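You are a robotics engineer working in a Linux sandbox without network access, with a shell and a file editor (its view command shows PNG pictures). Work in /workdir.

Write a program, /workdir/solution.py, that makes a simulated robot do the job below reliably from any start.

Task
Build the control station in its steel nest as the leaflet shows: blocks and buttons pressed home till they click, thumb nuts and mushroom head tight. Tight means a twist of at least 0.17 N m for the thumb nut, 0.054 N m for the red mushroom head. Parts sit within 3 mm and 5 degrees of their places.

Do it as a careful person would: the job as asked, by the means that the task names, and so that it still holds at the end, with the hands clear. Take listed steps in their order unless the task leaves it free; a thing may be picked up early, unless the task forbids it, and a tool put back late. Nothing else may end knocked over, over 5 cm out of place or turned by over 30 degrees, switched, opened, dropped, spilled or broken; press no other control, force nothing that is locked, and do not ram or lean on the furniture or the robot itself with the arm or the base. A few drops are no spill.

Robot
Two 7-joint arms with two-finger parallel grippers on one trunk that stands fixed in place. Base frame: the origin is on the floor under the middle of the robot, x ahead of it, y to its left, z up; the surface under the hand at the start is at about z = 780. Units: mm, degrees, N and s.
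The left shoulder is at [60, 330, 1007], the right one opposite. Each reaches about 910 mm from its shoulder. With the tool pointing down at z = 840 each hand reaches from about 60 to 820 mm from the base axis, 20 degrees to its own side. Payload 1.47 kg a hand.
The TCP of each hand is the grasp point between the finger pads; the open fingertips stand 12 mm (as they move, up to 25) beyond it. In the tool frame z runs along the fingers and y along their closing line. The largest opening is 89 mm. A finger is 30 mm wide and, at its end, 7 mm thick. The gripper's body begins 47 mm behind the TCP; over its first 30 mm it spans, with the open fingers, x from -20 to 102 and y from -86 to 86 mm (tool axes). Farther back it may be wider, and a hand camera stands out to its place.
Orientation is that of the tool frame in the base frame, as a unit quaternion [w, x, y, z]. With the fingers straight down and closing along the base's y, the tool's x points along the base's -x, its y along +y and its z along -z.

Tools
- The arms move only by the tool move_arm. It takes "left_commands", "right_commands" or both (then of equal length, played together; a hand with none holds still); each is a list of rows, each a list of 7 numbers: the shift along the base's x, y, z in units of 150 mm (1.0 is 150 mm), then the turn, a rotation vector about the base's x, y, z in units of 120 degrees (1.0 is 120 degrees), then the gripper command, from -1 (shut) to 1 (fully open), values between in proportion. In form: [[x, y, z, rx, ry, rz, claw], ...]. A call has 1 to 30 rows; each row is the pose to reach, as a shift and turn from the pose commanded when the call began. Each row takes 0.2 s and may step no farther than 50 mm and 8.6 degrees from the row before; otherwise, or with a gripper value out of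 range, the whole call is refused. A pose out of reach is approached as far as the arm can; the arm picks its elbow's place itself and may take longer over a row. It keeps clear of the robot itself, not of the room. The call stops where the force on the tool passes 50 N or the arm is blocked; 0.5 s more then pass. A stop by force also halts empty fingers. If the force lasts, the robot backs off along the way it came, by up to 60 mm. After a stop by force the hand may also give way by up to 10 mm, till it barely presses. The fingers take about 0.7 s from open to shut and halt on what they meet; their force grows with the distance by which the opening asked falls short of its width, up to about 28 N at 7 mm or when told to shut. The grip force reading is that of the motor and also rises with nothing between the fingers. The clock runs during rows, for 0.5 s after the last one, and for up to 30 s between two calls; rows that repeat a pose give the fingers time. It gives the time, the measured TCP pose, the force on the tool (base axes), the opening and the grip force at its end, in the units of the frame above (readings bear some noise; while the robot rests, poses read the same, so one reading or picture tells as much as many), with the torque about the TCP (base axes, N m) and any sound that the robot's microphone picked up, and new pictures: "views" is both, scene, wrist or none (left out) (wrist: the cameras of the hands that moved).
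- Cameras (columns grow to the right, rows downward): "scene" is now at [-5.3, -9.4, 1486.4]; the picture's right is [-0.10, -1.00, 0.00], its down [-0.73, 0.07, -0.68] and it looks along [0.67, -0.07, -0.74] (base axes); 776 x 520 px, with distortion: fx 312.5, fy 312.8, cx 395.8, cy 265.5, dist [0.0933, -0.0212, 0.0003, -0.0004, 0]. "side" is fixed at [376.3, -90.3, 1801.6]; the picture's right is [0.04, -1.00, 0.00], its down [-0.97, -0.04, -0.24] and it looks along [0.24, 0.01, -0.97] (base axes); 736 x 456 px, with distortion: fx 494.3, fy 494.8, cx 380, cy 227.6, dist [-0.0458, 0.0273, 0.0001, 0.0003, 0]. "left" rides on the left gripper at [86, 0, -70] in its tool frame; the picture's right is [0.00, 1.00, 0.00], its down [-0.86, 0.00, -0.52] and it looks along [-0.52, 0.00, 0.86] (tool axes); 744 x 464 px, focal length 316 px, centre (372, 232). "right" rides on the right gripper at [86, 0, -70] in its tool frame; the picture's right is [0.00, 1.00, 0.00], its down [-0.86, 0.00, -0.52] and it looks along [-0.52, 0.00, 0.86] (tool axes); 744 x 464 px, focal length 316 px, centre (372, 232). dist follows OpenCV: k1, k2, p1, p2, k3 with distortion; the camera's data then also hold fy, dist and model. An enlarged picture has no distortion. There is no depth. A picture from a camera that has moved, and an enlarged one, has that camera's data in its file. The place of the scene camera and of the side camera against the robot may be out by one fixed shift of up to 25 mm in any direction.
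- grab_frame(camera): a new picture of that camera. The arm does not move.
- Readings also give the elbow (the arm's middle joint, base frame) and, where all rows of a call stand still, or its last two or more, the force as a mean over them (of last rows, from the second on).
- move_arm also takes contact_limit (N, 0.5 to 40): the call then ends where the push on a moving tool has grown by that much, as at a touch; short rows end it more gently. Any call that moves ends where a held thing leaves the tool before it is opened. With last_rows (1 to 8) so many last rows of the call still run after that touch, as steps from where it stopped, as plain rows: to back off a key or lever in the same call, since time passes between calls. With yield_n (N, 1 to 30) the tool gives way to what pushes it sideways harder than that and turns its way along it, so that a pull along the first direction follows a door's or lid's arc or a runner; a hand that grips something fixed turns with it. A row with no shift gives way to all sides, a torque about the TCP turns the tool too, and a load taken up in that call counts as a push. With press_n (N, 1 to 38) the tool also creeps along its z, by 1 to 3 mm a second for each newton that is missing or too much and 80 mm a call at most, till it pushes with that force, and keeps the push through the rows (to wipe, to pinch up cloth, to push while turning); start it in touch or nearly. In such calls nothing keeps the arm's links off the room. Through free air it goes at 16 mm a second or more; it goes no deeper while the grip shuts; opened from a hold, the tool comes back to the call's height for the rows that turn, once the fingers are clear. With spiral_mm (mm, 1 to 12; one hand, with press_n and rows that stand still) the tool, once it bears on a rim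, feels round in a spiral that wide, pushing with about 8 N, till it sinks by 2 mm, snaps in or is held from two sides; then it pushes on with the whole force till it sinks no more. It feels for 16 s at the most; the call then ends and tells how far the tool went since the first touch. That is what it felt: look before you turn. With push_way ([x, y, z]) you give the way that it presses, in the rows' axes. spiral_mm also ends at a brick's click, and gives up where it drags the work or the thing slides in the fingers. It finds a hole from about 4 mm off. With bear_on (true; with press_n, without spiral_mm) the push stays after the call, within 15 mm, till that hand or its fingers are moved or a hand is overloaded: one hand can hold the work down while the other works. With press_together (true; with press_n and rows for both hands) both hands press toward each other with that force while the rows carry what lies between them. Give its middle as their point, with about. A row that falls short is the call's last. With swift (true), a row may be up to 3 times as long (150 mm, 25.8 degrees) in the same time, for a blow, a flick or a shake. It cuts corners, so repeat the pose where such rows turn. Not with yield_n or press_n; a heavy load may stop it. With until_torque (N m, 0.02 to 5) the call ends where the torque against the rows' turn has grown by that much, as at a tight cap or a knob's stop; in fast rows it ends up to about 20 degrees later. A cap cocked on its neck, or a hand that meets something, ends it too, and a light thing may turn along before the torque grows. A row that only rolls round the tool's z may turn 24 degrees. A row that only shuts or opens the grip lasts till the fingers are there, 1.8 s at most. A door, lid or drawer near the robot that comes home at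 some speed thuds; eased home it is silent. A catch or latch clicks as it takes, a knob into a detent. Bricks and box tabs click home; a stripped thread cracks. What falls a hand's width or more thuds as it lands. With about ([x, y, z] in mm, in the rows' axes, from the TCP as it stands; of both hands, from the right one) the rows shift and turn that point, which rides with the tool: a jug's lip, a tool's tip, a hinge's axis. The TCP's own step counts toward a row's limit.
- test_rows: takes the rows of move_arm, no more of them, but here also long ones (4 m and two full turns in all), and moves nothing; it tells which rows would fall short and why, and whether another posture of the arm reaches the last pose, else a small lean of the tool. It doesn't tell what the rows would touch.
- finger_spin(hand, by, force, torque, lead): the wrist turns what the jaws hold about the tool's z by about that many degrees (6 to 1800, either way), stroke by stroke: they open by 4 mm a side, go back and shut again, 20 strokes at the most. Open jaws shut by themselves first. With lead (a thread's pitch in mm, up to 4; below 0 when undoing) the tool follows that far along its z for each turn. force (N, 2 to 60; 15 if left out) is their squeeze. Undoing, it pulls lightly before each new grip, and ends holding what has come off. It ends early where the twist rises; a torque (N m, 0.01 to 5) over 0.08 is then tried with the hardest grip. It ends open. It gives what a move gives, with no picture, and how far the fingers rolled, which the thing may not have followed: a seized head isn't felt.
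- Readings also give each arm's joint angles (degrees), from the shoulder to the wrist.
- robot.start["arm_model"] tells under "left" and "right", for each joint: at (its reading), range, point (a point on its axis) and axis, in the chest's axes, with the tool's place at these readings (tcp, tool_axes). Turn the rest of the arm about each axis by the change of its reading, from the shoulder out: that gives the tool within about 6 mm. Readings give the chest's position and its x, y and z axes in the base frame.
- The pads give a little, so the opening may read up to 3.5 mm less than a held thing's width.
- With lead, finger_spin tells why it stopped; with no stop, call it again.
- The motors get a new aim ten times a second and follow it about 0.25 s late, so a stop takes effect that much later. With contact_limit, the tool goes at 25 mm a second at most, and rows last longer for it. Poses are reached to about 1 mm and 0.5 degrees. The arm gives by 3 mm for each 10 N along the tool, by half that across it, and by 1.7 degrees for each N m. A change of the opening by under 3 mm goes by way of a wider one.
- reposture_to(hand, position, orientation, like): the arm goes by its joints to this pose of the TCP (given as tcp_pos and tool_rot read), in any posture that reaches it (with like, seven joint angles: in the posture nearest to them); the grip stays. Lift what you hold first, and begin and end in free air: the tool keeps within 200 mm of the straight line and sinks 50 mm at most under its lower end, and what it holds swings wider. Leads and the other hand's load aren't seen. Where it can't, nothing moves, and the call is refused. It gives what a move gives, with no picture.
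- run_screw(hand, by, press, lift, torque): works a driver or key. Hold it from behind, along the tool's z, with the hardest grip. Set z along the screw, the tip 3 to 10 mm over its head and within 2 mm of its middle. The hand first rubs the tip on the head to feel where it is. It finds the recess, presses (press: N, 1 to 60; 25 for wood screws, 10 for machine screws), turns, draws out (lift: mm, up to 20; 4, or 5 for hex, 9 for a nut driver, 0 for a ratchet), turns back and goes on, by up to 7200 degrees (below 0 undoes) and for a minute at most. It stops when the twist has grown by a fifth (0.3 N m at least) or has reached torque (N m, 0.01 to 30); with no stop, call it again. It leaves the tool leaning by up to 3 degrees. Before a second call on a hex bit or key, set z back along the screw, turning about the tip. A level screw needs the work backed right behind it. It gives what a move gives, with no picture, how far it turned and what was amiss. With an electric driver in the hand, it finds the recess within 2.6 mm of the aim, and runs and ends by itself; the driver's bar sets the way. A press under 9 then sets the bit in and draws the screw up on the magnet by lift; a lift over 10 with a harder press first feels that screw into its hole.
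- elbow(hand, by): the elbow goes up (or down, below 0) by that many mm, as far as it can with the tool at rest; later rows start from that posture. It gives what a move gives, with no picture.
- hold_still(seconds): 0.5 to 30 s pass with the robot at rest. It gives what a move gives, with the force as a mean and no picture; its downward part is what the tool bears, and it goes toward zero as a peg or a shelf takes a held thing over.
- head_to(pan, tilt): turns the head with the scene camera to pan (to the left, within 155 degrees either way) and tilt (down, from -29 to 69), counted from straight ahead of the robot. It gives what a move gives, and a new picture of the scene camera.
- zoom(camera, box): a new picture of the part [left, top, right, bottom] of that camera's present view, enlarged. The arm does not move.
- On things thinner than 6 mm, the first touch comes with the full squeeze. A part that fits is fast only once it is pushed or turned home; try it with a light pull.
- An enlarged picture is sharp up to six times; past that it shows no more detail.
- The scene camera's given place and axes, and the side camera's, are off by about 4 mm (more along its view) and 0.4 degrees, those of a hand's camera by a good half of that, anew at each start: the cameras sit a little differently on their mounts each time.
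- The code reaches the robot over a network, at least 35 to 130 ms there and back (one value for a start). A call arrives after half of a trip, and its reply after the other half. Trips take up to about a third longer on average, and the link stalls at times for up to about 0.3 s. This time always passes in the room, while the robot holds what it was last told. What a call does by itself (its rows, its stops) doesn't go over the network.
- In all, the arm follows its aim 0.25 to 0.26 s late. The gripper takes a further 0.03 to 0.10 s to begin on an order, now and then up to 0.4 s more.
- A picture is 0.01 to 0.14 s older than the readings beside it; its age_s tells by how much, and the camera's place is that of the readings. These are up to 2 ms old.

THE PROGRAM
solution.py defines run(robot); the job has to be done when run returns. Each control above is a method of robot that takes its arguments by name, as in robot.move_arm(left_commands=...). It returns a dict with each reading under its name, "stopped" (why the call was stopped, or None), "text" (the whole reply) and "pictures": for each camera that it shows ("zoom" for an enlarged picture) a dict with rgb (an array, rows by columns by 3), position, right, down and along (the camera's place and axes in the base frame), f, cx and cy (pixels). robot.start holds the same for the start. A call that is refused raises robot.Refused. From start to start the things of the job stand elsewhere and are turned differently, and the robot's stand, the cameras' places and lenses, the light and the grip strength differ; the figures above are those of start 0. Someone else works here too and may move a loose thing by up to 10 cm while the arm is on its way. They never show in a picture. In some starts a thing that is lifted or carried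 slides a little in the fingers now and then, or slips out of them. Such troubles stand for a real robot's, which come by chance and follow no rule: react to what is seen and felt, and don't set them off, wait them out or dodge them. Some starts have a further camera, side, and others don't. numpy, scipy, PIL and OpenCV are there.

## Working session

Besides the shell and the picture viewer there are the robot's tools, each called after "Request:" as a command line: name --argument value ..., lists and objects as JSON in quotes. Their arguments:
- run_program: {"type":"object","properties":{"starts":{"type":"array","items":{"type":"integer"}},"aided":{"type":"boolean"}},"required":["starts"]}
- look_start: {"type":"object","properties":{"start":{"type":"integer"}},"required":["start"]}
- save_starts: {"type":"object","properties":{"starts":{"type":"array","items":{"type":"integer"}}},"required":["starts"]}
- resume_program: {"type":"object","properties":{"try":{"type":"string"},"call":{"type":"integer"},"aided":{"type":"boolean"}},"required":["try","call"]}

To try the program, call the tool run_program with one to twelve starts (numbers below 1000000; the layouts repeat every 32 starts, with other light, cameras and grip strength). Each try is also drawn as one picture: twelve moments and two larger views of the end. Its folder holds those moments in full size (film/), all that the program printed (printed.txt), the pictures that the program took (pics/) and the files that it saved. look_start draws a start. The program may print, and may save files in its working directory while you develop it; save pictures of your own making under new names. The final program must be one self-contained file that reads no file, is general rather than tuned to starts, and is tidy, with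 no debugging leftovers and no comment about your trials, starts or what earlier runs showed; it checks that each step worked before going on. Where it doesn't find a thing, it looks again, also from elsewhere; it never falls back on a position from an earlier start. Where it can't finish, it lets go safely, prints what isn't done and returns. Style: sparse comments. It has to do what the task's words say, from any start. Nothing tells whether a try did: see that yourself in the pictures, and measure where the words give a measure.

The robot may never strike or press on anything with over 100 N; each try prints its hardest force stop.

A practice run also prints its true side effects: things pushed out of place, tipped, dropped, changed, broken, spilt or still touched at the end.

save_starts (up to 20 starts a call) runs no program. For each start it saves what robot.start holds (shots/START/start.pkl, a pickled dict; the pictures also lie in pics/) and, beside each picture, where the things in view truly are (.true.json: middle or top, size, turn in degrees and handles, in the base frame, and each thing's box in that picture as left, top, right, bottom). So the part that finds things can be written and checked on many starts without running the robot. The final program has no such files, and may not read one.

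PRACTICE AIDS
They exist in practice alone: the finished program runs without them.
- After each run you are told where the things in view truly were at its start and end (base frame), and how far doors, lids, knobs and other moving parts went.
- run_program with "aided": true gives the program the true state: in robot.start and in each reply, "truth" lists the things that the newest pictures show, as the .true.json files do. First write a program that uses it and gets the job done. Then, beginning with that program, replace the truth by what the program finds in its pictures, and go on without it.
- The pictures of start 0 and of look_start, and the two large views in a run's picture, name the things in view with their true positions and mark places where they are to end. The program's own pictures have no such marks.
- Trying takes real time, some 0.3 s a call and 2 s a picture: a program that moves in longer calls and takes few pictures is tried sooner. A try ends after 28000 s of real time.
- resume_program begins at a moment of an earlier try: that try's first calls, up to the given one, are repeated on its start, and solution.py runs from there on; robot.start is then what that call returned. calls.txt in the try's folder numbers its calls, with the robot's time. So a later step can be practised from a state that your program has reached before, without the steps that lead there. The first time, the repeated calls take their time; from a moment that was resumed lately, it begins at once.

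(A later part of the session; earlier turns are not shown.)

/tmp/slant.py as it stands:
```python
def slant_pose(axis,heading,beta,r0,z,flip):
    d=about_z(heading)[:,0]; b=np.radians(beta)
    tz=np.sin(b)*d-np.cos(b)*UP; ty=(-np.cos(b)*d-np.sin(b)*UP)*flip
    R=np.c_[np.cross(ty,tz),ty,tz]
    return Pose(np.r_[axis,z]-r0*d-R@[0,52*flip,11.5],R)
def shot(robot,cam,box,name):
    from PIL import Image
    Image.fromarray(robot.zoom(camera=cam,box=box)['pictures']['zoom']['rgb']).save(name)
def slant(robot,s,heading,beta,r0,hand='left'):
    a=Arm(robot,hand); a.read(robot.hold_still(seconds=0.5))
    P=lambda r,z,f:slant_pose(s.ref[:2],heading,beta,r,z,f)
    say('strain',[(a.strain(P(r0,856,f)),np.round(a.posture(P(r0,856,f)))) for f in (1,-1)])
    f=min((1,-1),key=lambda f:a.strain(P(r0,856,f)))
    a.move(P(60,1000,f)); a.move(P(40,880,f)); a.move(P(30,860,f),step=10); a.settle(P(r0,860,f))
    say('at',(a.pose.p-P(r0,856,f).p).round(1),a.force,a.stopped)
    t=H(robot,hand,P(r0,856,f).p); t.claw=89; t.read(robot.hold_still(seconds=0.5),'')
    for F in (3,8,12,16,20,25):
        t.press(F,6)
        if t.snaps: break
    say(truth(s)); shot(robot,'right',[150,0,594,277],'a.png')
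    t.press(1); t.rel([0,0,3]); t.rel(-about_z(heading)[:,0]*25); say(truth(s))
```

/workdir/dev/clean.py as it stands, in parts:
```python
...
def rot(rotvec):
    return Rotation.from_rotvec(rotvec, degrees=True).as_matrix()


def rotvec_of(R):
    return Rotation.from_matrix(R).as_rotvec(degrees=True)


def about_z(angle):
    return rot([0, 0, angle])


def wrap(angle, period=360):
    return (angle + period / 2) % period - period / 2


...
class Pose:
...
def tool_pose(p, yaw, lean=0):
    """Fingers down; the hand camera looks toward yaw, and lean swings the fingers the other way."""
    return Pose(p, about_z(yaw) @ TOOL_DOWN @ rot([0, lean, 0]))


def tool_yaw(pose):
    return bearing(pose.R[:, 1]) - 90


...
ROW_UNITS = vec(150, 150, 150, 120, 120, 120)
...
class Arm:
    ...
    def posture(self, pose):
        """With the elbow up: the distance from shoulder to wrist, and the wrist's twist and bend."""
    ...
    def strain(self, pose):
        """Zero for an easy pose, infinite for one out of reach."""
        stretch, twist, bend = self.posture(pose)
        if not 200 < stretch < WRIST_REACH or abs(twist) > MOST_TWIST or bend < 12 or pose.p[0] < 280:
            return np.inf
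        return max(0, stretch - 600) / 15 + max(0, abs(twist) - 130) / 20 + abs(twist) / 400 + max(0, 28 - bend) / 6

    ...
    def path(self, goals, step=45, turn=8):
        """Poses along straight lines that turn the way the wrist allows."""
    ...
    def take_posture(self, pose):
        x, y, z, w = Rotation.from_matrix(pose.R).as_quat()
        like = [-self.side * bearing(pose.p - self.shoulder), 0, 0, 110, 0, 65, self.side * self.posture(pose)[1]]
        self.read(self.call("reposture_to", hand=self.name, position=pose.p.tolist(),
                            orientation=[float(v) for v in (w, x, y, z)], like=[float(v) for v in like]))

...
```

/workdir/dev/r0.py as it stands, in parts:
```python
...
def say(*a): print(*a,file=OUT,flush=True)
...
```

Request:
resume_program --try "033_start11" --call 550 --aided true

```text
start 11: the program ran to its end; ended at 1014 s after 90 calls; force stops 0; side effects: none; picture: runs/040_start11/film.png
truly, at the start (base frame, mm): steel nest middle [434.0, 127.0, 789.0], turned 66.0 degrees; station box middle [490.0, 415.0, 817.0], turned -90.0 degrees; cable gland middle [653.0, 407.0, 794.0], turned 2.0 degrees; cable gland middle [743.0, 40.0, 790.0], turned 38.0 degrees; station cover middle [580.0, 415.0, 795.0], turned -90.0 degrees; green contact block middle [509.0, -109.0, 801.0], turned 161.0 degrees; blue lamp block middle [640.0, -90.0, 801.0], turned -68.0 degrees; red contact block middle [659.0, 96.0, 797.0], turned -144.0 degrees; thumb nut middle [601.0, 221.0, 788.0], turned 60.0 degrees; thumb nut middle [648.0, 152.0, 788.0], turned 124.0 degrees; green run button middle [558.0, -240.0, 797.0], turned 0.0 degrees; blue pilot lens middle [662.0, 36.0, 794.0], turned 76.0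 degrees; stop actuator middle [585.0, 59.0, 799.0], turned 76.0 degrees; red mushroom head middle [465.0, -185.0, 795.0], turned 117.0 degrees; button tray middle [558.0, -155.0, 787.0], turned -90.0 degrees; orange wooden block middle [478.0, -375.0, 802.0], turned -8.0 degrees
truly, at the end (base frame, mm): steel nest middle [434.0, 127.0, 789.0], turned 66.0 degrees; station box middle [434.0, 126.0, 823.0], turned 66.0 degrees; cable gland middle [476.0, 222.0, 810.0], turned 66.0 degrees; cable gland middle [392.0, 31.0, 810.0], turned -114.0 degrees; station cover middle [435.0, 127.0, 831.0], turned 66.0 degrees; thumb nut middle [466.0, 199.0, 850.0], turned 28.0 degrees; thumb nut middle [402.0, 53.0, 850.0], turned 82.0 degrees; green run button middle [418.0, 88.0, 845.0], turned 37.0 degrees; blue pilot lens middle [435.0, 127.0, 847.0], turned 21.0 degrees; stop actuator middle [452.0, 165.0, 851.0], turned 30.0 degrees; red mushroom head middle [452.0, 165.0, 874.0], turned 119.0 degrees; housing tray middle [558.0, 415.0, 787.0], turned -90.0 degrees; target sheet middle [774.0, 166.0, 780.0]; button tray middle [558.0, -155.0, 787.0], turned -90.0 degrees; red wooden block middle [816.0, 329.0, 902.0], turned -6.0 degrees; red wooden block middle [816.0, 329.0, 867.0], turned -8.0 degrees
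```

```bash
cd /workdir; cat runs/$(ls runs | tail -1)/log.txt | cut -c1-150
```

```text
start 1.8 1.5 59.3 F 0.6 0.5 -0.1 T -0.02 -0.05 -0.01 w 51.7 j 9.2 2.94 times; it has an f, cx and cy of its own
state 11
press 1.2 -0.8 -0.4 23.5 F -0.3 -0.4 1.7 T -0.03 0.04 -0.01 w 0.2 j -134.2
turn 280 -0.1 -0.9 23.2 F 0.0 -0.5 0.5 T 0.01 -0.03 0.03 w 0.2 j 127.4
head [452 165] z867 y43 t0| ator [452 165] z832 y97 t0| over [435 127] z820 y66 t0|
press 1.2 -0.9 -0.1 23.1 F 1.5 -0.5 1.3 T 0.03 0.04 -0.01 w 0.2 j -133.6
turn 280 -1.0 -0.3 22.7 F 0.1 -0.3 1.6 T 0.02 0.04 -0.02 w 0.2 j 128.5
press 1.2 0.4 0.6 22.5 F -0.3 0.4 1.4 T -0.04 0.02 0.0 w 0.2 j -133.8
turn 280 0.4 0.1 22.1 F 0.4 -0.1 -1.2 T 0.03 0.01 -0.01 w 0.2 j 128.8
head [452 165] z866 y134 t0| ator [452 165] z832 y97 t0| over [435 127] z820 y66 t0|
press 1.2 -0.9 0.0 22.1 F 0.8 -0.5 3.0 T 0.0 0.01 -0.01 w 0.2 j -133.8
turn 280 -1.0 0.2 21.8 F -0.2 -0.8 0.5 T 0.03 -0.01 -0.04 w 0.2 j 128.6
press 1.2 1.4 -0.7 21.6 F -0.6 -1.4 2.1 T 0.03 -0.04 0.03 w 0.2 j -134.0
turn 280 1.0 -0.4 21.2 F -0.3 -0.5 1.0 T 0.0 0.02 -0.03 w 0.2 j 128.7
head [452 165] z866 y-115 t0| ator [452 165] z832 y97 t0| over [435 127] z820 y66 t0|
press 1.2 0.0 0.3 21.4 F -0.2 -1.0 2.0 T -0.02 0.03 0.01 w 0.2 j -133.6
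turn 280 -0.4 -0.1 21.0 F 0.0 -0.3 0.7 T 0.01 -0.05 0.04 w 0.2 j 129.3
press 1.2 -0.2 0.5 20.9 F 0.1 -0.2 2.1 T 0.0 0.0 -0.02 w 0.2 j -133.8
turn 280 -0.1 -0.1 20.4 F 0.3 -0.3 1.2 T 0.0 0.06 0.02 w 0.2 j 128.6
head [452 165] z865 y-26 t0| ator [452 165] z832 y97 t0| over [435 127] z820 y66 t0|
press 1.2 0.5 -0.7 20.3 F -0.9 -0.8 2.3 T 0.03 -0.01 0.02 w 0.2 j -133.9
turn 280 -0.3 0.1 19.7 F 0.1 0.6 -0.1 T -0.02 -0.03 0.01 w 0.2 j 129.1
press 1.2 1.2 -0.1 19.9 F 0.6 0.3 1.0 T -0.02 -0.03 0.01 w 0.2 j -133.7
turn 280 1.6 -0.4 19.5 F 0.7 0.8 2.7 T -0.04 0.01 0.01 w 0.2 j 129.3
head [452 165] z864 y86 t0| ator [452 165] z832 y97 t0| over [435 127] z820 y66 t0|
press 1.2 1.1 0.4 19.5 F -1.1 -0.6 2.1 T -0.04 -0.03 0.01 w 0.2 j -133.7
turn 280 0.9 0.2 19.1 F -0.7 0.6 -0.2 T -0.02 0.01 0.0 w 0.2 j 129.0
press 1.2 0.4 -0.1 19.2 F 0.6 -1.3 1.7 T 0.01 -0.01 -0.04 w 0.2 j -133.8
turn 280 0.5 -0.3 18.8 F 0.2 -0.1 0.6 T -0.05 0.03 -0.01 w 0.2 j 129.1
head [452 165] z863 y-161 t0| ator [452 165] z832 y97 t0| over [435 127] z820 y66 t0|
grip 37.5 0.5 -0.4 0.2 F 0.2 0.5 -1.1 T 0.07 0.02 0.02 w 39.6 j -133.6 heard: pop
turn 30 0.2 0.2 0.1 F -0.9 0.5 0.1 T 0.06 0.0 0.0 w 39.6 j -105.3
grip 50 0.3 0.2 0.1 F -0.8 0.5 -0.3 T -0.03 -0.01 -0.03 w 50.0 j -105.4
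head [452 165] z863 y169 t0| ator [452 165] z832 y73 t0| over [435 127] z820 y66 t0|
turn 30 -1.2 -0.3 0.4 F 0.4 2.1 0.0 T 0.03 -0.09 -0.03 w 39.6 j -77.4
turn 20 -0.8 -0.4 0.3 F 0.9 2.0 1.7 T 0.05 -0.03 0.01 w 39.6 j -58.6
head [452 165] z863 y119 t0| ator [452 165] z832 y30 t0| over [435 127] z820 y66 t0|
```

```bash
cd /workdir; cat > /tmp/x.py <<'EOF'
def run(robot):
    arms=[Arm(robot,'left'),Arm(robot,'right')]
    for a in arms: a.take_posture(a.rest)
    T=robot.start['truth']; n=[t for t in T if t['name']=='steel nest'][0]
    axis=np.array(n['centre'][:2])+42*about_z(n['yaw'])[:2,0]; say(axis,n['yaw'])
    for a,side,off in product(arms,(90,-90),(-30,-15,0,15,30)):
        heading=wrap(n['yaw']+side+off); d=about_z(heading)[:,0]
        P=lambda r,z,f:slant_pose(axis,heading,70,r,z,f)
        if a.posture(P(11,856,1))[0]>640: continue
        for f in (1,-1):
            start=tool_pose(np.r_[axis,980]-90*d,tool_yaw(P(11,856,f)))
            if a.strain(start)==np.inf: continue
            end=P(50,880,f); tilt=rotvec_of(end.R@start.R.T)
            mids=[Pose(start.p+t*(end.p-start.p),rot(t*tilt)@start.R) for t in (0.2,0.4,0.6,0.8,1)]
            first_leg=a.path([start],200,40)
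            poses=first_leg+mids+[P(11,858,f),P(11,835,f)]
            rows=[[float(v) for v in np.r_[p.p-a.aim.p,rotvec_of(p.R@a.aim.R.T)]/ROW_UNITS]+[1] for p in poses]
            try: txt=robot.test_rows(**{a.name+'_commands':rows})['text']
            except robot.Refused as e: txt='REF '+str(e)
            w=P(11,856,f); wr=w.p-247*w.R[:,2]
            say(a.name,'head %4.0f f %2d'%(heading,f),np.round(a.posture(w)),'tw0 %.0f'%a.posture(start)[1],'wrist',wr.round(),len(first_leg),txt[:230].replace('\n',' / '))
EOF
cat dev/clean.py dev/r0.py /tmp/slant.py /tmp/x.py > solution.py
```

```text
(no output)
```

Request:
run_program --starts '[11,4]' --aided true

```text
start 11: the program ran to its end; ended at 13 s after 30 calls; force stops 0; side effects: none; picture: runs/041_start11/film.png
truly, at the start (base frame, mm): steel nest middle [434.0, 127.0, 789.0], turned 66.0 degrees; station box middle [490.0, 415.0, 817.0], turned -90.0 degrees; cable gland middle [653.0, 407.0, 794.0], turned 2.0 degrees; cable gland middle [743.0, 40.0, 790.0], turned 38.0 degrees; station cover middle [580.0, 415.0, 795.0], turned -90.0 degrees; green contact block middle [509.0, -109.0, 801.0], turned 161.0 degrees; blue lamp block middle [640.0, -90.0, 801.0], turned -68.0 degrees; red contact block middle [659.0, 96.0, 797.0], turned -144.0 degrees; thumb nut middle [601.0, 221.0, 788.0], turned 60.0 degrees; thumb nut middle [648.0, 152.0, 788.0], turned 124.0 degrees; green run button middle [558.0, -240.0, 797.0], turned 0.0 degrees; blue pilot lens middle [662.0, 36.0, 794.0], turned 76.0 degrees; stop actuator middle [585.0, 59.0, 799.0], turned 76.0 degrees; red mushroom head middle [465.0, -185.0, 795.0], turned 117.0 degrees; button tray middle [558.0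, -155.0, 787.0], turned -90.0 degrees; orange wooden block middle [478.0, -375.0, 802.0], turned -8.0 degrees
truly, at the end (base frame, mm): steel nest middle [434.0, 127.0, 789.0], turned 66.0 degrees; station box middle [490.0, 415.0, 817.0], turned -90.0 degrees; cable gland middle [653.0, 407.0, 794.0], turned 2.0 degrees; cable gland middle [743.0, 40.0, 790.0], turned 38.0 degrees; station cover middle [580.0, 415.0, 795.0], turned -90.0 degrees; green contact block middle [509.0, -109.0, 801.0], turned 161.0 degrees; blue lamp block middle [640.0, -90.0, 801.0], turned -68.0 degrees; red contact block middle [659.0, 96.0, 797.0], turned -144.0 degrees; thumb nut middle [601.0, 221.0, 788.0], turned 60.0 degrees; thumb nut middle [648.0, 152.0, 788.0], turned 124.0 degrees; green run button middle [558.0, -240.0, 797.0], turned 0.0 degrees; blue pilot lens middle [662.0, 36.0, 794.0], turned 76.0 degrees; stop actuator middle [585.0, 59.0, 799.0], turned 76.0 degrees; red mushroom head middle [465.0, -185.0, 795.0], turned 117.0 degrees; yellow wooden block middle [475.0, -444.0, 802.0], turned 3.0 degrees; orange wooden block middle [478.0, -375.0, 802.0], turned -8.0 degrees

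start 4: the program ran to its end; ended at 11 s after 25 calls; force stops 0; side effects: none; picture: runs/041_start4/film.png
truly, at the start (base frame, mm): steel nest middle [443.0, 27.0, 789.0], turned -81.0 degrees; station box middle [489.0, 307.0, 817.0], turned -88.0 degrees; cable gland middle [643.0, 439.0, 794.0], turned -1.0 degrees; cable gland middle [543.0, 14.0, 790.0], turned -156.0 degrees; station cover middle [579.0, 311.0, 795.0], turned -88.0 degrees; green contact block middle [735.0, -170.0, 797.0], turned -146.0 degrees; blue lamp block middle [642.0, -332.0, 801.0], turned -44.0 degrees; red contact block middle [729.0, -75.0, 797.0], turned -179.0 degrees; thumb nut middle [665.0, -61.0, 788.0], turned 12.0 degrees; thumb nut middle [658.0, -3.0, 788.0], turned -58.0 degrees; green run button middle [661.0, -196.0, 797.0], turned -144.0 degrees; blue pilot lens middle [716.0, -10.0, 795.0], turned -101.0 degrees; stop actuator middle [540.0, -178.0, 803.0], turned -94.0 degrees; red mushroom head middle [605.0, -200.0, 795.0], turned 99.0 degrees; button tray middle [558.0, -255.0, 787.0], turned -90.0 degrees; orange wooden block middle [474.0, -482.0, 802.0], turned -13.0 degrees
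truly, at the end (base frame, mm): steel nest middle [443.0, 27.0, 789.0], turned -81.0 degrees; station box middle [489.0, 307.0, 817.0], turned -88.0 degrees; cable gland middle [643.0, 439.0, 794.0], turned -1.0 degrees; cable gland middle [543.0, 14.0, 790.0], turned -156.0 degrees; station cover middle [579.0, 311.0, 795.0], turned -88.0 degrees; green contact block middle [735.0, -170.0, 797.0], turned -146.0 degrees; blue lamp block middle [642.0, -332.0, 801.0], turned -44.0 degrees; red contact block middle [729.0, -75.0, 797.0], turned -179.0 degrees; thumb nut middle [665.0, -61.0, 788.0], turned 12.0 degrees; thumb nut middle [658.0, -3.0, 788.0], turned -58.0 degrees; green run button middle [661.0, -196.0, 797.0], turned -144.0 degrees; blue pilot lens middle [716.0, -10.0, 795.0], turned -101.0 degrees; stop actuator middle [540.0, -178.0, 803.0], turned -94.0 degrees; red mushroom head middle [605.0, -200.0, 795.0], turned 99.0 degrees; orange wooden block middle [474.0, -482.0, 802.0], turned -13.0 degrees; yellow wooden block middle [465.0, -551.0, 802.0], turned -2.0 degrees
```

```bash
cd /workdir; for r in $(ls runs | tail -2); do cat runs/$r/log.txt | cut -c1-300; cat runs/$r/printed.txt | tail -5; done
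```

```text
[451.08 165.37] 66.0
left head  126 f  1 [608.  65. 132.] tw0 64 wrist [590. -26. 993.] 2 every row is in reach
left head  126 f -1 [ 608. -115.  132.] tw0 -116 wrist [590. -26. 993.] 6 left hand would fall short: row 5, 6, 7, 8, 9, 10, 11, 13 (row 5: joint 7 at its end (1 is at the shoulder); short by 10.0 mm and 46.0 degrees; another posture of the arm reaches the last pose)
left head  141 f  1 [629.  76. 137.] tw0 77 wrist [635.  17. 993.] 2 left hand would fall short: row 7 (row 7: the arm is stretched; short by 11.0 mm and 12.0 degrees; another posture of the arm reaches the last pose)
left head  141 f -1 [ 629. -104.  137.] tw0 -103 wrist [635.  17. 993.] 6 left hand would fall short: row 5, 6, 7, 8, 9, 10, 11, 12, 13 (row 5: joint 7 at its end (1 is at the shoulder); short by 12.0 mm and 57.0 degrees; another posture of the arm reaches the last pose)
left head  156 f  1 [637.  89. 139.] tw0 89 wrist [667.  69. 993.] 2 left hand would fall short: row 7 (row 7: the arm is stretched; short by 12.0 mm and 15.0 degrees; another posture of the arm reaches the last pose)
left head  156 f -1 [637. -91. 139.] tw0 -91 wrist [667.  69. 993.] 6 left hand would fall short: row 6, 7, 8, 9, 10, 11, 12, 13 (row 6: joint 7 at its end (1 is at the shoulder); short by 8.0 mm and 45.0 degrees; another posture of the arm reaches the last pose)
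left head  171 f  1 [631. 102. 137.] tw0 101 wrist [684. 128. 993.] 2 left hand would fall short: row 7 (row 7: the arm is stretched; short by 12.0 mm and 13.0 degrees; another posture of the arm reaches the last pose)
left head  171 f -1 [631. -78. 137.] tw0 -79 wrist [684. 128. 993.] 5 left hand would fall short: row 5, 6, 7, 8, 9, 10, 11, 12 (row 5: joint 7 at its end (1 is at the shoulder); short by 13.0 mm and 57.0 degrees; another posture of the arm reaches the last pose)
left head -174 f  1 [612. 113. 133.] tw0 114 wrist [686. 190. 993.] 2 every row is in reach
left head -174 f -1 [612. -67. 133.] tw0 -66 wrist [686. 190. 993.] 5 every row is in reach
left head  -54 f  1 [216. 142.  55.] tw0 -129 wrist [312. 356. 993.] 6 left hand would fall short: row 5, 6 (row 5: joint 2, 7 at its end (1 is at the shoulder); short by 1.0 mm and 11.0 degrees; another posture of the arm reaches the last pose)
left head  -54 f -1 [216. -38.  55.] tw0 51 wrist [312. 356. 993.] 2 every row is in reach
left head  -39 f  1 [205. 134.  37.] tw0 -110 wrist [268. 314. 993.] 6 left hand would fall short: row 5, 6, 7, 8, 9, 10, 11, 12, 13 (row 5: the arm would meet the robot's body; short by 3.0 mm and 23.0 degrees; another posture of the arm reaches the last pose)
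left head  -39 f -1 [205. -46.  37.] tw0 70 wrist [268. 314. 993.] 2 every row is in reach
left head  -24 f  1 [222.  95.  23.] tw0 -92 wrist [235. 261. 993.] 6 left hand would fall short: row 6, 7, 8, 9, 10, 11, 12, 13 (row 6: joint 2, 7 at its end (1 is at the shoulder); short by 4.0 mm and 18.0 degrees; another posture of the arm reaches the last pose)
left head  -24 f -1 [222. -85.  23.] tw0 88 wrist [235. 261. 993.] 2 every row is in reach
left head   -9 f  1 [206.  49.  34.] tw0 -73 wrist [218. 202. 993.] 5 left hand would fall short: row 5, 6, 7, 8, 9, 10, 11, 12 (row 5: joint 2, 7 at its end (1 is at the shoulder); short by 8.0 mm and 35.0 degrees; another posture of the arm reaches the last pose)
left head   -9 f -1 [ 206. -131.   34.] tw0 107 wrist [218. 202. 993.] 2 every row is in reach
left head    6 f  1 [212.  38.  52.] tw0 -54 wrist [216. 141. 993.] 5 every row is in reach
left head    6 f -1 [ 212. -142.   52.] tw0 126 wrist [216. 141. 993.] 2 left hand would fall short: row 7, 8, 9 (row 7: the arm would meet the robot's body; short by 13.0 mm and 14.0 degrees; another posture of the arm reaches the last pose)
right head  126 f  1 [543.  27.  86.] tw0 -8 wrist [590. -26. 993.] 4 every row is in reach
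right head  141 f  1 [603.  26. 101.] tw0 7 wrist [635.  17. 993.] 4 every row is in reach
right head  -39 f -1 [609. -26. 102.] tw0 -9 wrist [268. 314. 993.] 4 every row is in reach
right head  -24 f -1 [549. -27.  88.] tw0 6 wrist [235. 261. 993.] 4 every row is in reach
right head   -9 f  1 [491. 152.  74.] tw0 -158 wrist [218. 202. 993.] 4 right hand would fall short: row 9, 10, 11 (row 9: the arm would meet the robot's body; short by 13.0 mm and 14.0 degrees; another posture of the arm reaches the last pose)
right head   -9 f -1 [491. -28.  74.] tw0 22 wrist [218. 202. 993.] 5 every row is in reach
right head    6 f  1 [443. 151.  59.] tw0 -142 wrist [216. 141. 993.] 3 right hand would fall short: row 8, 9, 10 (row 8: the arm would meet the robot's body; short by 9.0 mm and 9.0 degrees; another posture of the arm reaches the last pose)
right head    6 f -1 [443. -29.  59.] tw0 38 wrist [216. 141. 993.] 5 right hand would fall short: row 5, 6, 7, 8, 9, 10, 11, 12 (row 5: joint 7 at its end (1 is at the shoulder); short by 38.0 mm and 101.0 degrees; another posture of the arm reaches the last pose)
[449.57 -14.48] -81.0
left head  -21 f  1 [298.  42.  37.] tw0 -65 wrist [229.  70. 993.] 6 left hand would fall short: row 6, 7, 8, 9, 10, 11, 12, 13 (row 6: joint 7 at its end (1 is at the shoulder); short by 13.0 mm and 60.0 degrees; another posture of the arm reaches the last pose)
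left head  -21 f -1 [ 298. -138.   37.] tw0 115 wrist [229.  70. 993.] 3 every row is in reach
left head   -6 f  1 [315.  35.  53.] tw0 -48 wrist [215.  10. 993.] 5 left hand would fall short: row 5, 6, 7, 8, 9, 10, 11, 12 (row 5: joint 7 at its end (1 is at the shoulder); short by 22.0 mm and 77.0 degrees; another posture of the arm reaches the last pose)
left head   -6 f -1 [ 315. -145.   53.] tw0 132 wrist [215.  10. 993.] 3 left hand would fall short: row 8 (row 8: the arm would meet the robot's body; short by 3.0 mm and 3.0 degrees; another posture of the arm reaches the last pose)
left head    9 f  1 [356.  34.  68.] tw0 -31 wrist [216. -51. 993.] 5 every row is in reach
left head    9 f -1 [ 356. -146.   68.] tw0 149 wrist [216. -51. 993.] 3 left hand would fall short: row 8, 9, 10 (row 8: the arm would meet the robot's body; short by 10.0 mm and 11.0 degrees; another posture of the arm reaches the last pose)
left head   24 f  1 [411.  34.  80.] tw0 -15 wrist [ 234. -111.  993.] 4 every row is in reach
left head   39 f  1 [472.  36.  92.] tw0 0 wrist [ 266. -163.  993.] 4 every row is in reach
left head -156 f  1 [602. 139. 118.] tw0 147 wrist [665.  82. 993.] 3 every row is in reach
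left head -156 f -1 [602. -41. 118.] tw0 -33 wrist [665.  82. 993.] 4 every row is in reach
left head -141 f -1 [548. -38. 107.] tw0 -19 wrist [633. 134. 993.] 4 every row is in reach
right head  -21 f  1 [374. 145.  77.] tw0 -160 wrist [229.  70. 993.] 3 right hand would fall short: row 7, 8, 9, 10 (row 7: the arm would meet the robot's body; short by 3.0 mm and 4.0 degrees; another posture of the arm reaches the last pose)
right head  -21 f -1 [374. -35.  77.] tw0 20 wrist [229.  70. 993.] 4 every row is in reach
right head   -6 f  1 [322. 146.  63.] tw0 -143 wrist [215.  10. 993.] 3 right hand would fall short: row 8, 9, 10 (row 8: the arm would meet the robot's body; short by 8.0 mm and 9.0 degrees; another posture of the arm reaches the last pose)
right head   -6 f -1 [322. -34.  63.] tw0 37 wrist [215.  10. 993.] 5 every row is in reach
right head    9 f  1 [287. 143.  48.] tw0 -126 wrist [216. -51. 993.] 3 every row is in reach
right head    9 f -1 [287. -37.  48.] tw0 54 wrist [216. -51. 993.] 5 right hand would fall short: row 5, 6, 7, 8, 9, 10, 11, 12 (row 5: joint 7 at its end (1 is at the shoulder); short by 18.0 mm and 68.0 degrees; another posture of the arm reaches the last pose)
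right head   24 f  1 [282. 132.  32.] tw0 -108 wrist [ 234. -111.  993.] 2 every row is in reach
right head   24 f -1 [282. -48.  32.] tw0 72 wrist [ 234. -111.  993.] 6 right hand would fall short: row 6, 7, 8, 9, 10, 11, 12, 13 (row 6: joint 2, 7 at its end (1 is at the shoulder); short by 10.0 mm and 50.0 degrees; another posture of the arm reaches the last pose)
right head   39 f  1 [297.  90.  22.] tw0 -90 wrist [ 266. -163.  993.] 2 every row is in reach
right head   39 f -1 [297. -90.  22.] tw0 90 wrist [ 266. -163.  993.] 6 right hand would fall short: row 5, 6, 7, 8, 9, 10, 11, 12, 13 (row 5: joint 2, 7 at its end (1 is at the shoulder); short by 10.0 mm and 52.0 degrees; another posture of the arm reaches the last pose)
right head  159 f  1 [604.  44. 121.] tw0 38 wrist [670. -99. 993.] 4 every row is in reach
right head  159 f -1 [ 604. -136.  121.] tw0 -142 wrist [670. -99. 993.] 3 every row is in reach
```

```bash
cd /workdir; cat runs/*/log.txt | grep -o "heard: [^']*'" | sort | uniq -c; for f in runs/01[0-8]*/log.txt runs/033*/log.txt; do n=$(grep -n "heard: .*pop" $f | head -1 | cut -d: -f1); [ -n "$n" ] && echo $f $(head -$n $f | grep PLAN | tail -1 | cut -c1-50); done; sed -n 1,149p dev/e_bench.py
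```

```text
     20 heard: pop'
    124 heard: snap'
      2 heard: thud'
runs/014_start0/log.txt [ 909 c487] PLAN mushroom head [ 731. -358. 783.]
runs/014_start3/log.txt [1232 c755] PLAN mushroom head [ 494. -169. 784.]
runs/014_start4/log.txt [ 730 c433] PLAN mushroom head [ 605. -200. 784.]
runs/016_start0/log.txt [ 816 c464] PLAN mushroom head [ 731. -358. 784.]
runs/016_start1/log.txt [ 822 c477] PLAN mushroom head [ 622. -374. 784.]
runs/016_start2/log.txt [ 715 c440] PLAN mushroom head [ 662. -413. 784.]
runs/016_start3/log.txt [ 775 c458] PLAN mushroom head [ 494. -169. 783.]
runs/016_start4/log.txt [ 710 c438] PLAN mushroom head [ 605. -200. 784.]
runs/016_start7/log.txt [ 937 c548] PLAN mushroom head [ 683. -173. 784.]
runs/016_start9/log.txt [ 848 c512] PLAN mushroom head [ 678. -213. 783.]
runs/018_start1/log.txt [ 642 c382] PLAN mushroom head [ 622. -374. 784.]
runs/018_start2/log.txt [ 547 c348] PLAN mushroom head [ 662. -413. 784.]
runs/018_start3/log.txt [ 564 c349] PLAN mushroom head [ 494. -168. 783.]
runs/018_start4/log.txt [ 540 c344] PLAN mushroom head [ 605. -200. 784.]
runs/033_start10/log.txt [ 876 c500] PLAN mushroom head [ 678. -236. 784.]
runs/033_start11/log.txt [ 842 c526] PLAN mushroom head [ 465. -185. 784.]
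runs/033_start12/log.txt [ 846 c484] PLAN mushroom head [ 497. -196. 784.]
runs/033_start8/log.txt [ 829 c491] PLAN mushroom head [521. -96. 784.] di


# ---------------------------------------------------------------- the bench

FIXTURES = [NEST, *TRAYS]
PARTS = [BOX, COVER, MUSHROOM, *BLOCKS.values(), *BUTTONS.values(), NUT, NUT, GLAND, GLAND]
WORK_AREA = (280, -600), (880, 680)
CERTAIN, SURE, DOUBTFUL = 0.6, 0.42, 0.28
RIM_WIDTHS = (2.6, 0), (-2.6, 0), (0, 2.6), (0, -2.6)


class Bench:
    """Where the things of the job are, and what else is in the way."""

    def __init__(self):
        self.height = 780.0
        self.fixed, self.loose, self.built, self.refuted = [], [], [], []
        self.clutter, self.bare = np.zeros((0, 3)), np.zeros((0, 3))

    @property
    def things(self):
        return self.fixed + self.loose + self.built

    def missing(self):
        shapes = FIXTURES + PARTS
        for thing in self.things:
            shapes.remove(thing.shape)
        return shapes

    def placed(self, shape):
        return next(thing for thing in self.fixed + self.built if thing.shape is shape)

    def floor(self, point):
        in_tray = any(thing.shape in TRAYS and thing.covers(point, -2) for thing in self.fixed)
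        return self.height + 4 * in_tray

    def around(self, thing):
        return [other for other in self.things if other is not thing
                and np.linalg.norm(other.middle - thing.middle) < other.shape.radius + thing.shape.radius + 50]

    def obstacles(self, without=None):
        points = np.vstack([self.clutter, *[thing.cloud for thing in self.things if thing is not without]])
        return points[points[:, 2] > self.height + 5.5]

    def laid(self, thing):
        """The thing lying flat on the face that is nearest to the bench."""
        ups = [thing.pose.R @ rest[2] for rest in thing.shape.rests]
        up = max(ups, key=lambda v: v[2])
        pose = nudged(thing.pose, np.r_[0, 0, 0, unit(np.cross(up, UP)) * angle_between(up, UP)], thing.middle)
        floor = self.height if thing.shape in FIXTURES else self.floor(thing.middle)
        return Thing(thing.shape, pose.raised(floor - pose(thing.shape.cloud)[:, 2].min()))

    def refined(self, thing, views, others, reaches=(3, 2, 1.2)):
        """Fits the thing as it would stand on the bench, or else as it may lean on something."""
        level = fit(self.laid(thing), views, (4, 4, 0.1, 0.1, 0.1, 10), others, reaches)
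        if thing.shape in TRAYS:
            slips = [Thing(thing.shape, level.pose @ Pose([x, y, 0])) for x, y in RIM_WIDTHS]
            return best([level] + [fit(slip, views, (2, 2, 0.1, 0.1, 0.1, 1), others, (1.5, 1)) for slip in slips])
        return plainer(level, fit(thing, views, (4, 4, 3, 6, 6, 10), others, reaches))

    def best_turned(self, thing, views):
        shape, others = thing.shape, self.around(thing)
        if shape.large:
            poses = [thing.pose @ Pose(R=about_z(yaw)) for yaw in range(0, 360 // shape.symmetry, 180)]
        else:
            poses = likely_poses(self.laid(thing), views, others)
        return best(self.refined(Thing(shape, pose), views, others, (4, 3, 2, 1.2)) for pose in poses)

    def candidates(self, shape, overhead, rests, floors, count):
        """Fits for the likeliest places, till enough of them are certain."""
        taken = [thing for thing in self.things if thing.shape not in TRAYS and shape not in TRAYS
                 and (len(floors) == 1 or not thing.shape.large)]
        rough, found = [], []
        for rest, floor in product(rests, floors):
            for pose in overhead.proposals(shape, rest, floor, count, taken):
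                thing = Thing(shape, pose)
                rough.append(fit(thing, showing(thing, overhead.views, 8 if shape.large else 4), (6, 6, 3, 1, 1, 10),
                                 self.around(thing), (12, 8, 5, 3, 2) if shape.large else (5, 3, 2)))
        for thing in sorted(rough, key=lambda thing: -thing.score)[:2 if shape.large else 7]:
            certain = [other for other in found if other.score > CERTAIN]
            if len(certain) < self.missing().count(shape) and not any(thing.meets(other) for other in certain):
                found.append(self.best_turned(thing, thing.views))
        return found

    def credible(self, thing):
        if thing.shape not in self.missing() or thing.score < SURE:
            return False
        if thing.score < CERTAIN and any(thing.shape is other.shape and thing.meets(other) for other in self.refuted):
            return False
        others = [other for other in self.around(thing) if other.shape not in TRAYS]
        return thing.shape.large or not any(thing.meets(other) for other in others)

    def review(self, views):
        """Refits what the views show, and forgets loose parts that are gone from their places."""
        for thing in self.loose + self.fixed * (not self.built):
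            others = self.around(thing)
            seen = [view for view in showing(thing, views, 8 if thing.shape.large else 5)
                    if view.outline(thing, others)[2] > 0.6]
            if len(seen) > 1:
                found = self.refined(thing, seen, others)
                if found.score > DOUBTFUL:
                    thing.adopt(found)
                elif thing in self.loose:
                    self.loose.remove(thing)

    def search(self, views, area, fallen=False):
        """Looks in the views for all that is missing; fallen things may lie any way up, and on the work."""
        overhead = Overhead(views, *area)
        floors = [self.height + z for z in ((2, 16, 62) if fallen else (2,))]
        for group in ([NEST, BOX, COVER], TRAYS, PARTS[2:]):
            found = [thing for shape in dict.fromkeys(self.missing()) if shape in group
                     for thing in self.candidates(shape, overhead, shape.rests if fallen else shape.rests[:1],
                                                  floors, 2 if shape.large else 3 if fallen else 16)]
            for thing in sorted(found, key=lambda thing: -thing.score):
                if self.credible(thing):
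                    (self.fixed if thing.shape in FIXTURES else self.loose).append(thing)
        self.tidy()

    def tidy(self):
        """Drops the stereo points that belong to known things."""
        count = len(self.clutter)
        for thing in self.things:
            low = self.clutter[:, 2] < thing.cloud[:, 2].max() + (12 if thing.shape in TRAYS else 50)
            self.clutter = self.clutter[~(low & thing.covers(self.clutter, 13 if thing.shape.large else 8))]
        if len(self.clutter) < count:
            self.clutter = without_strays(self.clutter)

    def heaps(self):
        cells = ((self.clutter[:, :2] + 1000) // 10).astype(int).clip(0, 199)
        taken = np.zeros((200, 200), bool)
        taken[tuple(cells.T)] = True
        labels = ndimage.label(taken, np.ones((3, 3)))[0][tuple(cells.T)]
        return sorted((self.clutter[labels == label] for label in np.unique(labels)), key=len)

    def map_out(self, views, far_views):
        """Maps the clutter, without the specks that seem to float, and the bare bench."""
        points = np.vstack([solid_points(views, self.height + 15), solid_points(far_views, self.height + 50)])
        self.clutter = without_strays(points[(points[:, 0] < 1000) & (abs(points[:, 1]) < 800)])
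        self.tidy()
        solid = [heap for heap in self.heaps() if len(heap) > 30 or heap[:, 2].min() < self.height + 90]
        self.clutter = np.vstack([self.clutter[:0], *solid])
        overhead = Overhead(views, *WORK_AREA)
        room = overhead.CELL * ndimage.distance_transform_edt(overhead.layer(WOOD, self.height) > 0.7)
        self.bare = np.dstack([overhead.grid, room])[::5, ::5].reshape(-1, 3)

    def lumps(self):
        """The middles of the heaps of clutter that could be a small part."""
        return [heap.mean(0) for heap in self.heaps() if len(heap) > 12 and np.ptp(heap, axis=0).max() < 60
                and heap[:, 2].max() < self.height + 55 and heap[:, 0].min() < 820]
```

```bash
cd /workdir; ls; ls dev; wc -l dev/*.py; cat dev/make.sh
```

```text
dev
pics
runs
shots
solution.py
start0
a_base.py
b_shapes.py
c_vision.py
clash.py
clean.py
d_arm.py
dims.py
dims2.py
e1.py
e2.py
e3.py
e4.py
e5.py
e6.py
e7.py
e8.py
e_bench.py
f_plan.py
g_task.py
geo0.py
lg.sh
lib.py
make.sh
mont.py
mounts.pkl
old_arm.py
r0.py
show.py
top.py
tri.py
v1.py
x0.py
x1.py
x2.py
x3.py
z_debug.py
   109 dev/a_base.py
   277 dev/b_shapes.py
   424 dev/c_vision.py
    15 dev/clash.py
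  1779 dev/clean.py
   157 dev/d_arm.py
   103 dev/dims.py
     9 dev/dims2.py
    19 dev/e1.py
    19 dev/e2.py
    16 dev/e3.py
    24 dev/e4.py
    24 dev/e5.py
    13 dev/e6.py
    31 dev/e7.py
    45 dev/e8.py
   149 dev/e_bench.py
   181 dev/f_plan.py
   482 dev/g_task.py
    66 dev/geo0.py
    25 dev/lib.py
    11 dev/mont.py
   129 dev/old_arm.py
    56 dev/r0.py
    41 dev/show.py
    20 dev/top.py
    32 dev/tri.py
     7 dev/v1.py
    73 dev/x0.py
    32 dev/x1.py
    62 dev/x2.py
    75 dev/x3.py
   121 dev/z_debug.py
  4626 total
cd /workdir; cat dev/[a-g]_*.py > dev/clean.py; if [ "$1" = clean ]; then cp dev/clean.py solution.py; else cat dev/clean.py dev/z_debug.py $1 > solution.py; fi; python3 -c "import solution" && wc -l solution.py
python3 /workdir/dev/clash.py
```

```bash
cd /workdir; cat dev/d_arm.py
```

```text
# ---------------------------------------------------------------- arms

class Arm:
    def __init__(self, robot, name):
        self.robot, self.name = robot, name
        self.side = 1 if name == "left" else -1
        self.shoulder = vec(*robot.start["chest position"]) + (60, 330 * self.side, 0)
        self.rest = tool_pose([330, 430 * self.side, 1090], -90 * self.side)
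        self.lens, self.camera_offsets = Lens(), []
        self.claw, self.held, self.clicks, self.tried = FULL_OPENING, None, 0, Counter()
        self.read(robot.start)

    def call(self, control, **arguments):
        try:
            return getattr(self.robot, control)(**arguments)
        except self.robot.Refused as refusal:
            raise Trouble(f"the robot refused: {refusal}") from refusal

    def read(self, reply, aim=None):
        """Takes in the readings, and averages them into an estimate of the commanded pose."""
        w, x, y, z = reply[self.name + "_tool_rot"]
        self.pose = Pose(reply[self.name + "_tcp_pos"], Rotation.from_quat([x, y, z, w]).as_matrix())
        self.force = vec(*reply[self.name + "_contact_force"])
        self.torque = vec(*reply[self.name + "_wrist_torque"])
        self.elbow = vec(*reply[self.name + "_elbow"])
        self.width = reply[self.name + "_gripper_width"]
        self.twist = self.side * reply[self.name + "_joint angles"][6]
        self.stopped = reply["stopped"] or ""
        self.clicks += "snap" in reply["text"]
        if aim is None or self.stopped or not self.pose.near(aim, 3, 1.5):
            self.aim, self.trust = self.pose, 1
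            return
        self.trust = min(self.trust + 1, 4)
        turn = rot(rotvec_of(self.pose.R @ aim.R.T) / self.trust)
        self.aim = Pose(aim.p + (self.pose.p - aim.p) / self.trust, turn @ aim.R)

    @property
    def load(self):
        return Thing(self.held.shape, self.pose @ self.held.pose)

    def posture(self, pose):
        """With the elbow up: the distance from shoulder to wrist, and the wrist's twist and bend."""
        z = pose.R[:, 2]
        out = pose.p - WRIST_BEHIND * z - self.shoulder
        forearm = unit(unit(out) - 0.9 * UP * np.sqrt(max(0, 1 - (np.linalg.norm(out) / 725) ** 2)))
        aside = unit(forearm - (forearm @ z) * z)
        twist = np.degrees(np.arctan2(aside @ pose.R[:, 1], aside @ pose.R[:, 0]))
        return np.linalg.norm(out - WRIST_ASIDE * aside), twist, angle_between(forearm, z)

    def strain(self, pose):
        """Zero for an easy pose, infinite for one out of reach."""
        stretch, twist, bend = self.posture(pose)
        if not 200 < stretch < WRIST_REACH or abs(twist) > MOST_TWIST or bend < 12 or pose.p[0] < 280:
            return np.inf
        return max(0, stretch - 600) / 15 + max(0, abs(twist) - 130) / 20 + abs(twist) / 400 + max(0, 28 - bend) / 6

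    def unwound_yaw(self, pose, twist):
        nominal = twist + 180 + bearing(pose.p - self.shoulder)
        return nominal + wrap(tool_yaw(pose) - nominal)

    def path(self, goals, step=45, turn=8):
        """Poses along straight lines that turn the way the wrist allows."""
        pose, poses = self.aim, []
        yaw = self.unwound_yaw(pose, self.twist)
        for goal in goals:
            if poses and goal.near(pose, 0.1, 0.1):
                continue
            small = goal.near(pose, 100, 20)
            swing = wrap(tool_yaw(goal) - yaw) if small else self.unwound_yaw(goal, self.posture(goal)[1]) - yaw
            tilt = rotvec_of(about_z(-swing) @ goal.R @ pose.R.T)
            count = int(1 + max(np.linalg.norm(goal.p - pose.p) / step, (abs(swing) + np.linalg.norm(tilt)) / turn))
            for t in np.arange(1, count + 1) / count:
                poses.append(Pose(pose.p + t * (goal.p - pose.p), about_z(t * swing) @ rot(t * tilt) @ pose.R))
            pose, yaw = goal, yaw + swing
        return poses

    def send(self, shifts, aim=None, **options):
        claw = float(np.clip(2 * self.claw / FULL_OPENING - 1, -1, 1))
        rows = [[float(v) for v in vec(*shift) / ROW_UNITS] + [claw] for shift in shifts]
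        self.read(self.call("move_arm", **{self.name + "_commands": rows}, **options), aim)
        if self.held and self.width < 10:
            raise Trouble("it slipped out of the fingers")

    def play(self, poses, **options):
        """Runs the poses as rows; False if the robot stopped on the way."""
        while poses:
            shifts = []
            for pose in poses[:30]:
                turn = rotvec_of(pose.R @ self.aim.R.T)
                if np.linalg.norm(turn) > 150 and shifts:
                    break
                shifts.append((*pose.p - self.aim.p, *turn))
            self.send(shifts, poses[len(shifts) - 1], **options)
            if self.stopped:
                return False
            poses = poses[len(shifts):]
        return True

    def move(self, *goals, step=45):
        poses = self.path(goals, step)
        if not self.play(poses + poses[-1:]):
            raise Trouble("the arm was stopped: " + self.stopped)

    def settle(self, goal, mm=0.4, tries=3):
        for _ in range(tries):
            self.move(goal, step=20)
            if np.linalg.norm((self.pose.p - goal.p)[:2]) < mm:
                break

    def feel(self, goal, force):
        """Moves till it touches something; True if it did."""
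        return not self.play(self.path([goal], 5), contact_limit=force)

    def press(self, force, rows=6, slide=(0, 0)):
        self.send([[*slide, 0, 0, 0, 0]] * rows, press_n=force, push_way=[0, 0, -1])

    def grip(self, opening):
        self.claw = opening
        self.send([[0] * 6] * 2, self.aim)

    def turn(self, degrees, about=None, **options):
        """Turns clockwise: round the tool's own axis, or round an upright axis through a point."""
        axis, step, pivot = (self.aim.R[:, 2], 23.5, self.aim.p) if about is None else (-UP, 8, about)
        turns = np.outer(np.linspace(0, degrees, int(np.ceil(abs(degrees) / step)) + 1)[1:], axis)
        if about is not None:
            options["about"] = (about - self.aim.p).tolist()
        self.send([(0, 0, 0, *turn) for turn in turns], nudged(self.aim, vec(0, 0, 0, *turns[-1]), pivot), **options)

    def take_posture(self, pose):
        x, y, z, w = Rotation.from_matrix(pose.R).as_quat()
        like = [-self.side * bearing(pose.p - self.shoulder), 0, 0, 110, 0, 65, self.side * self.posture(pose)[1]]
        self.read(self.call("reposture_to", hand=self.name, position=pose.p.tolist(),
                            orientation=[float(v) for v in (w, x, y, z)], like=[float(v) for v in like]))

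    @property
    def elbow_aside(self):
        wrist = self.pose.p - WRIST_BEHIND * self.pose.R[:, 2]
        return abs((self.elbow - self.shoulder) @ unit(np.cross(UP, wrist - self.shoulder)))

    def lift_elbow(self):
        self.read(self.call("elbow", hand=self.name, by=200), self.aim)

    def view(self, box):
        picture = self.call("zoom", camera=self.name, box=[int(round(v)) for v in box])["pictures"]["zoom"]
        self.camera_offsets.append(picture["position"] - self.pose(CAMERA.p))
        return View(picture, self.lens, self.width, self.camera_offsets)

    def look(self, *clouds, margin=14):
        """An enlarged picture that holds these points."""
        local = (self.pose @ CAMERA @ self.lens.mount).inverse()(np.vstack(clouds))
        pixels = PICTURE / 2 + FOCAL * local[:, :2] / np.maximum(local[:, 2:], 20)
        low, high = np.clip(pixels.min(0) - margin, 0, PICTURE), np.clip(pixels.max(0) + margin, 0, PICTURE)
        half = PICTURE / 2 * np.clip(((high - low) / PICTURE).max(), 1 / 4, 1)
        middle = np.clip((low + high) / 2, half, PICTURE - half)
        return self.view([*(middle - half), *(middle + half)])
```

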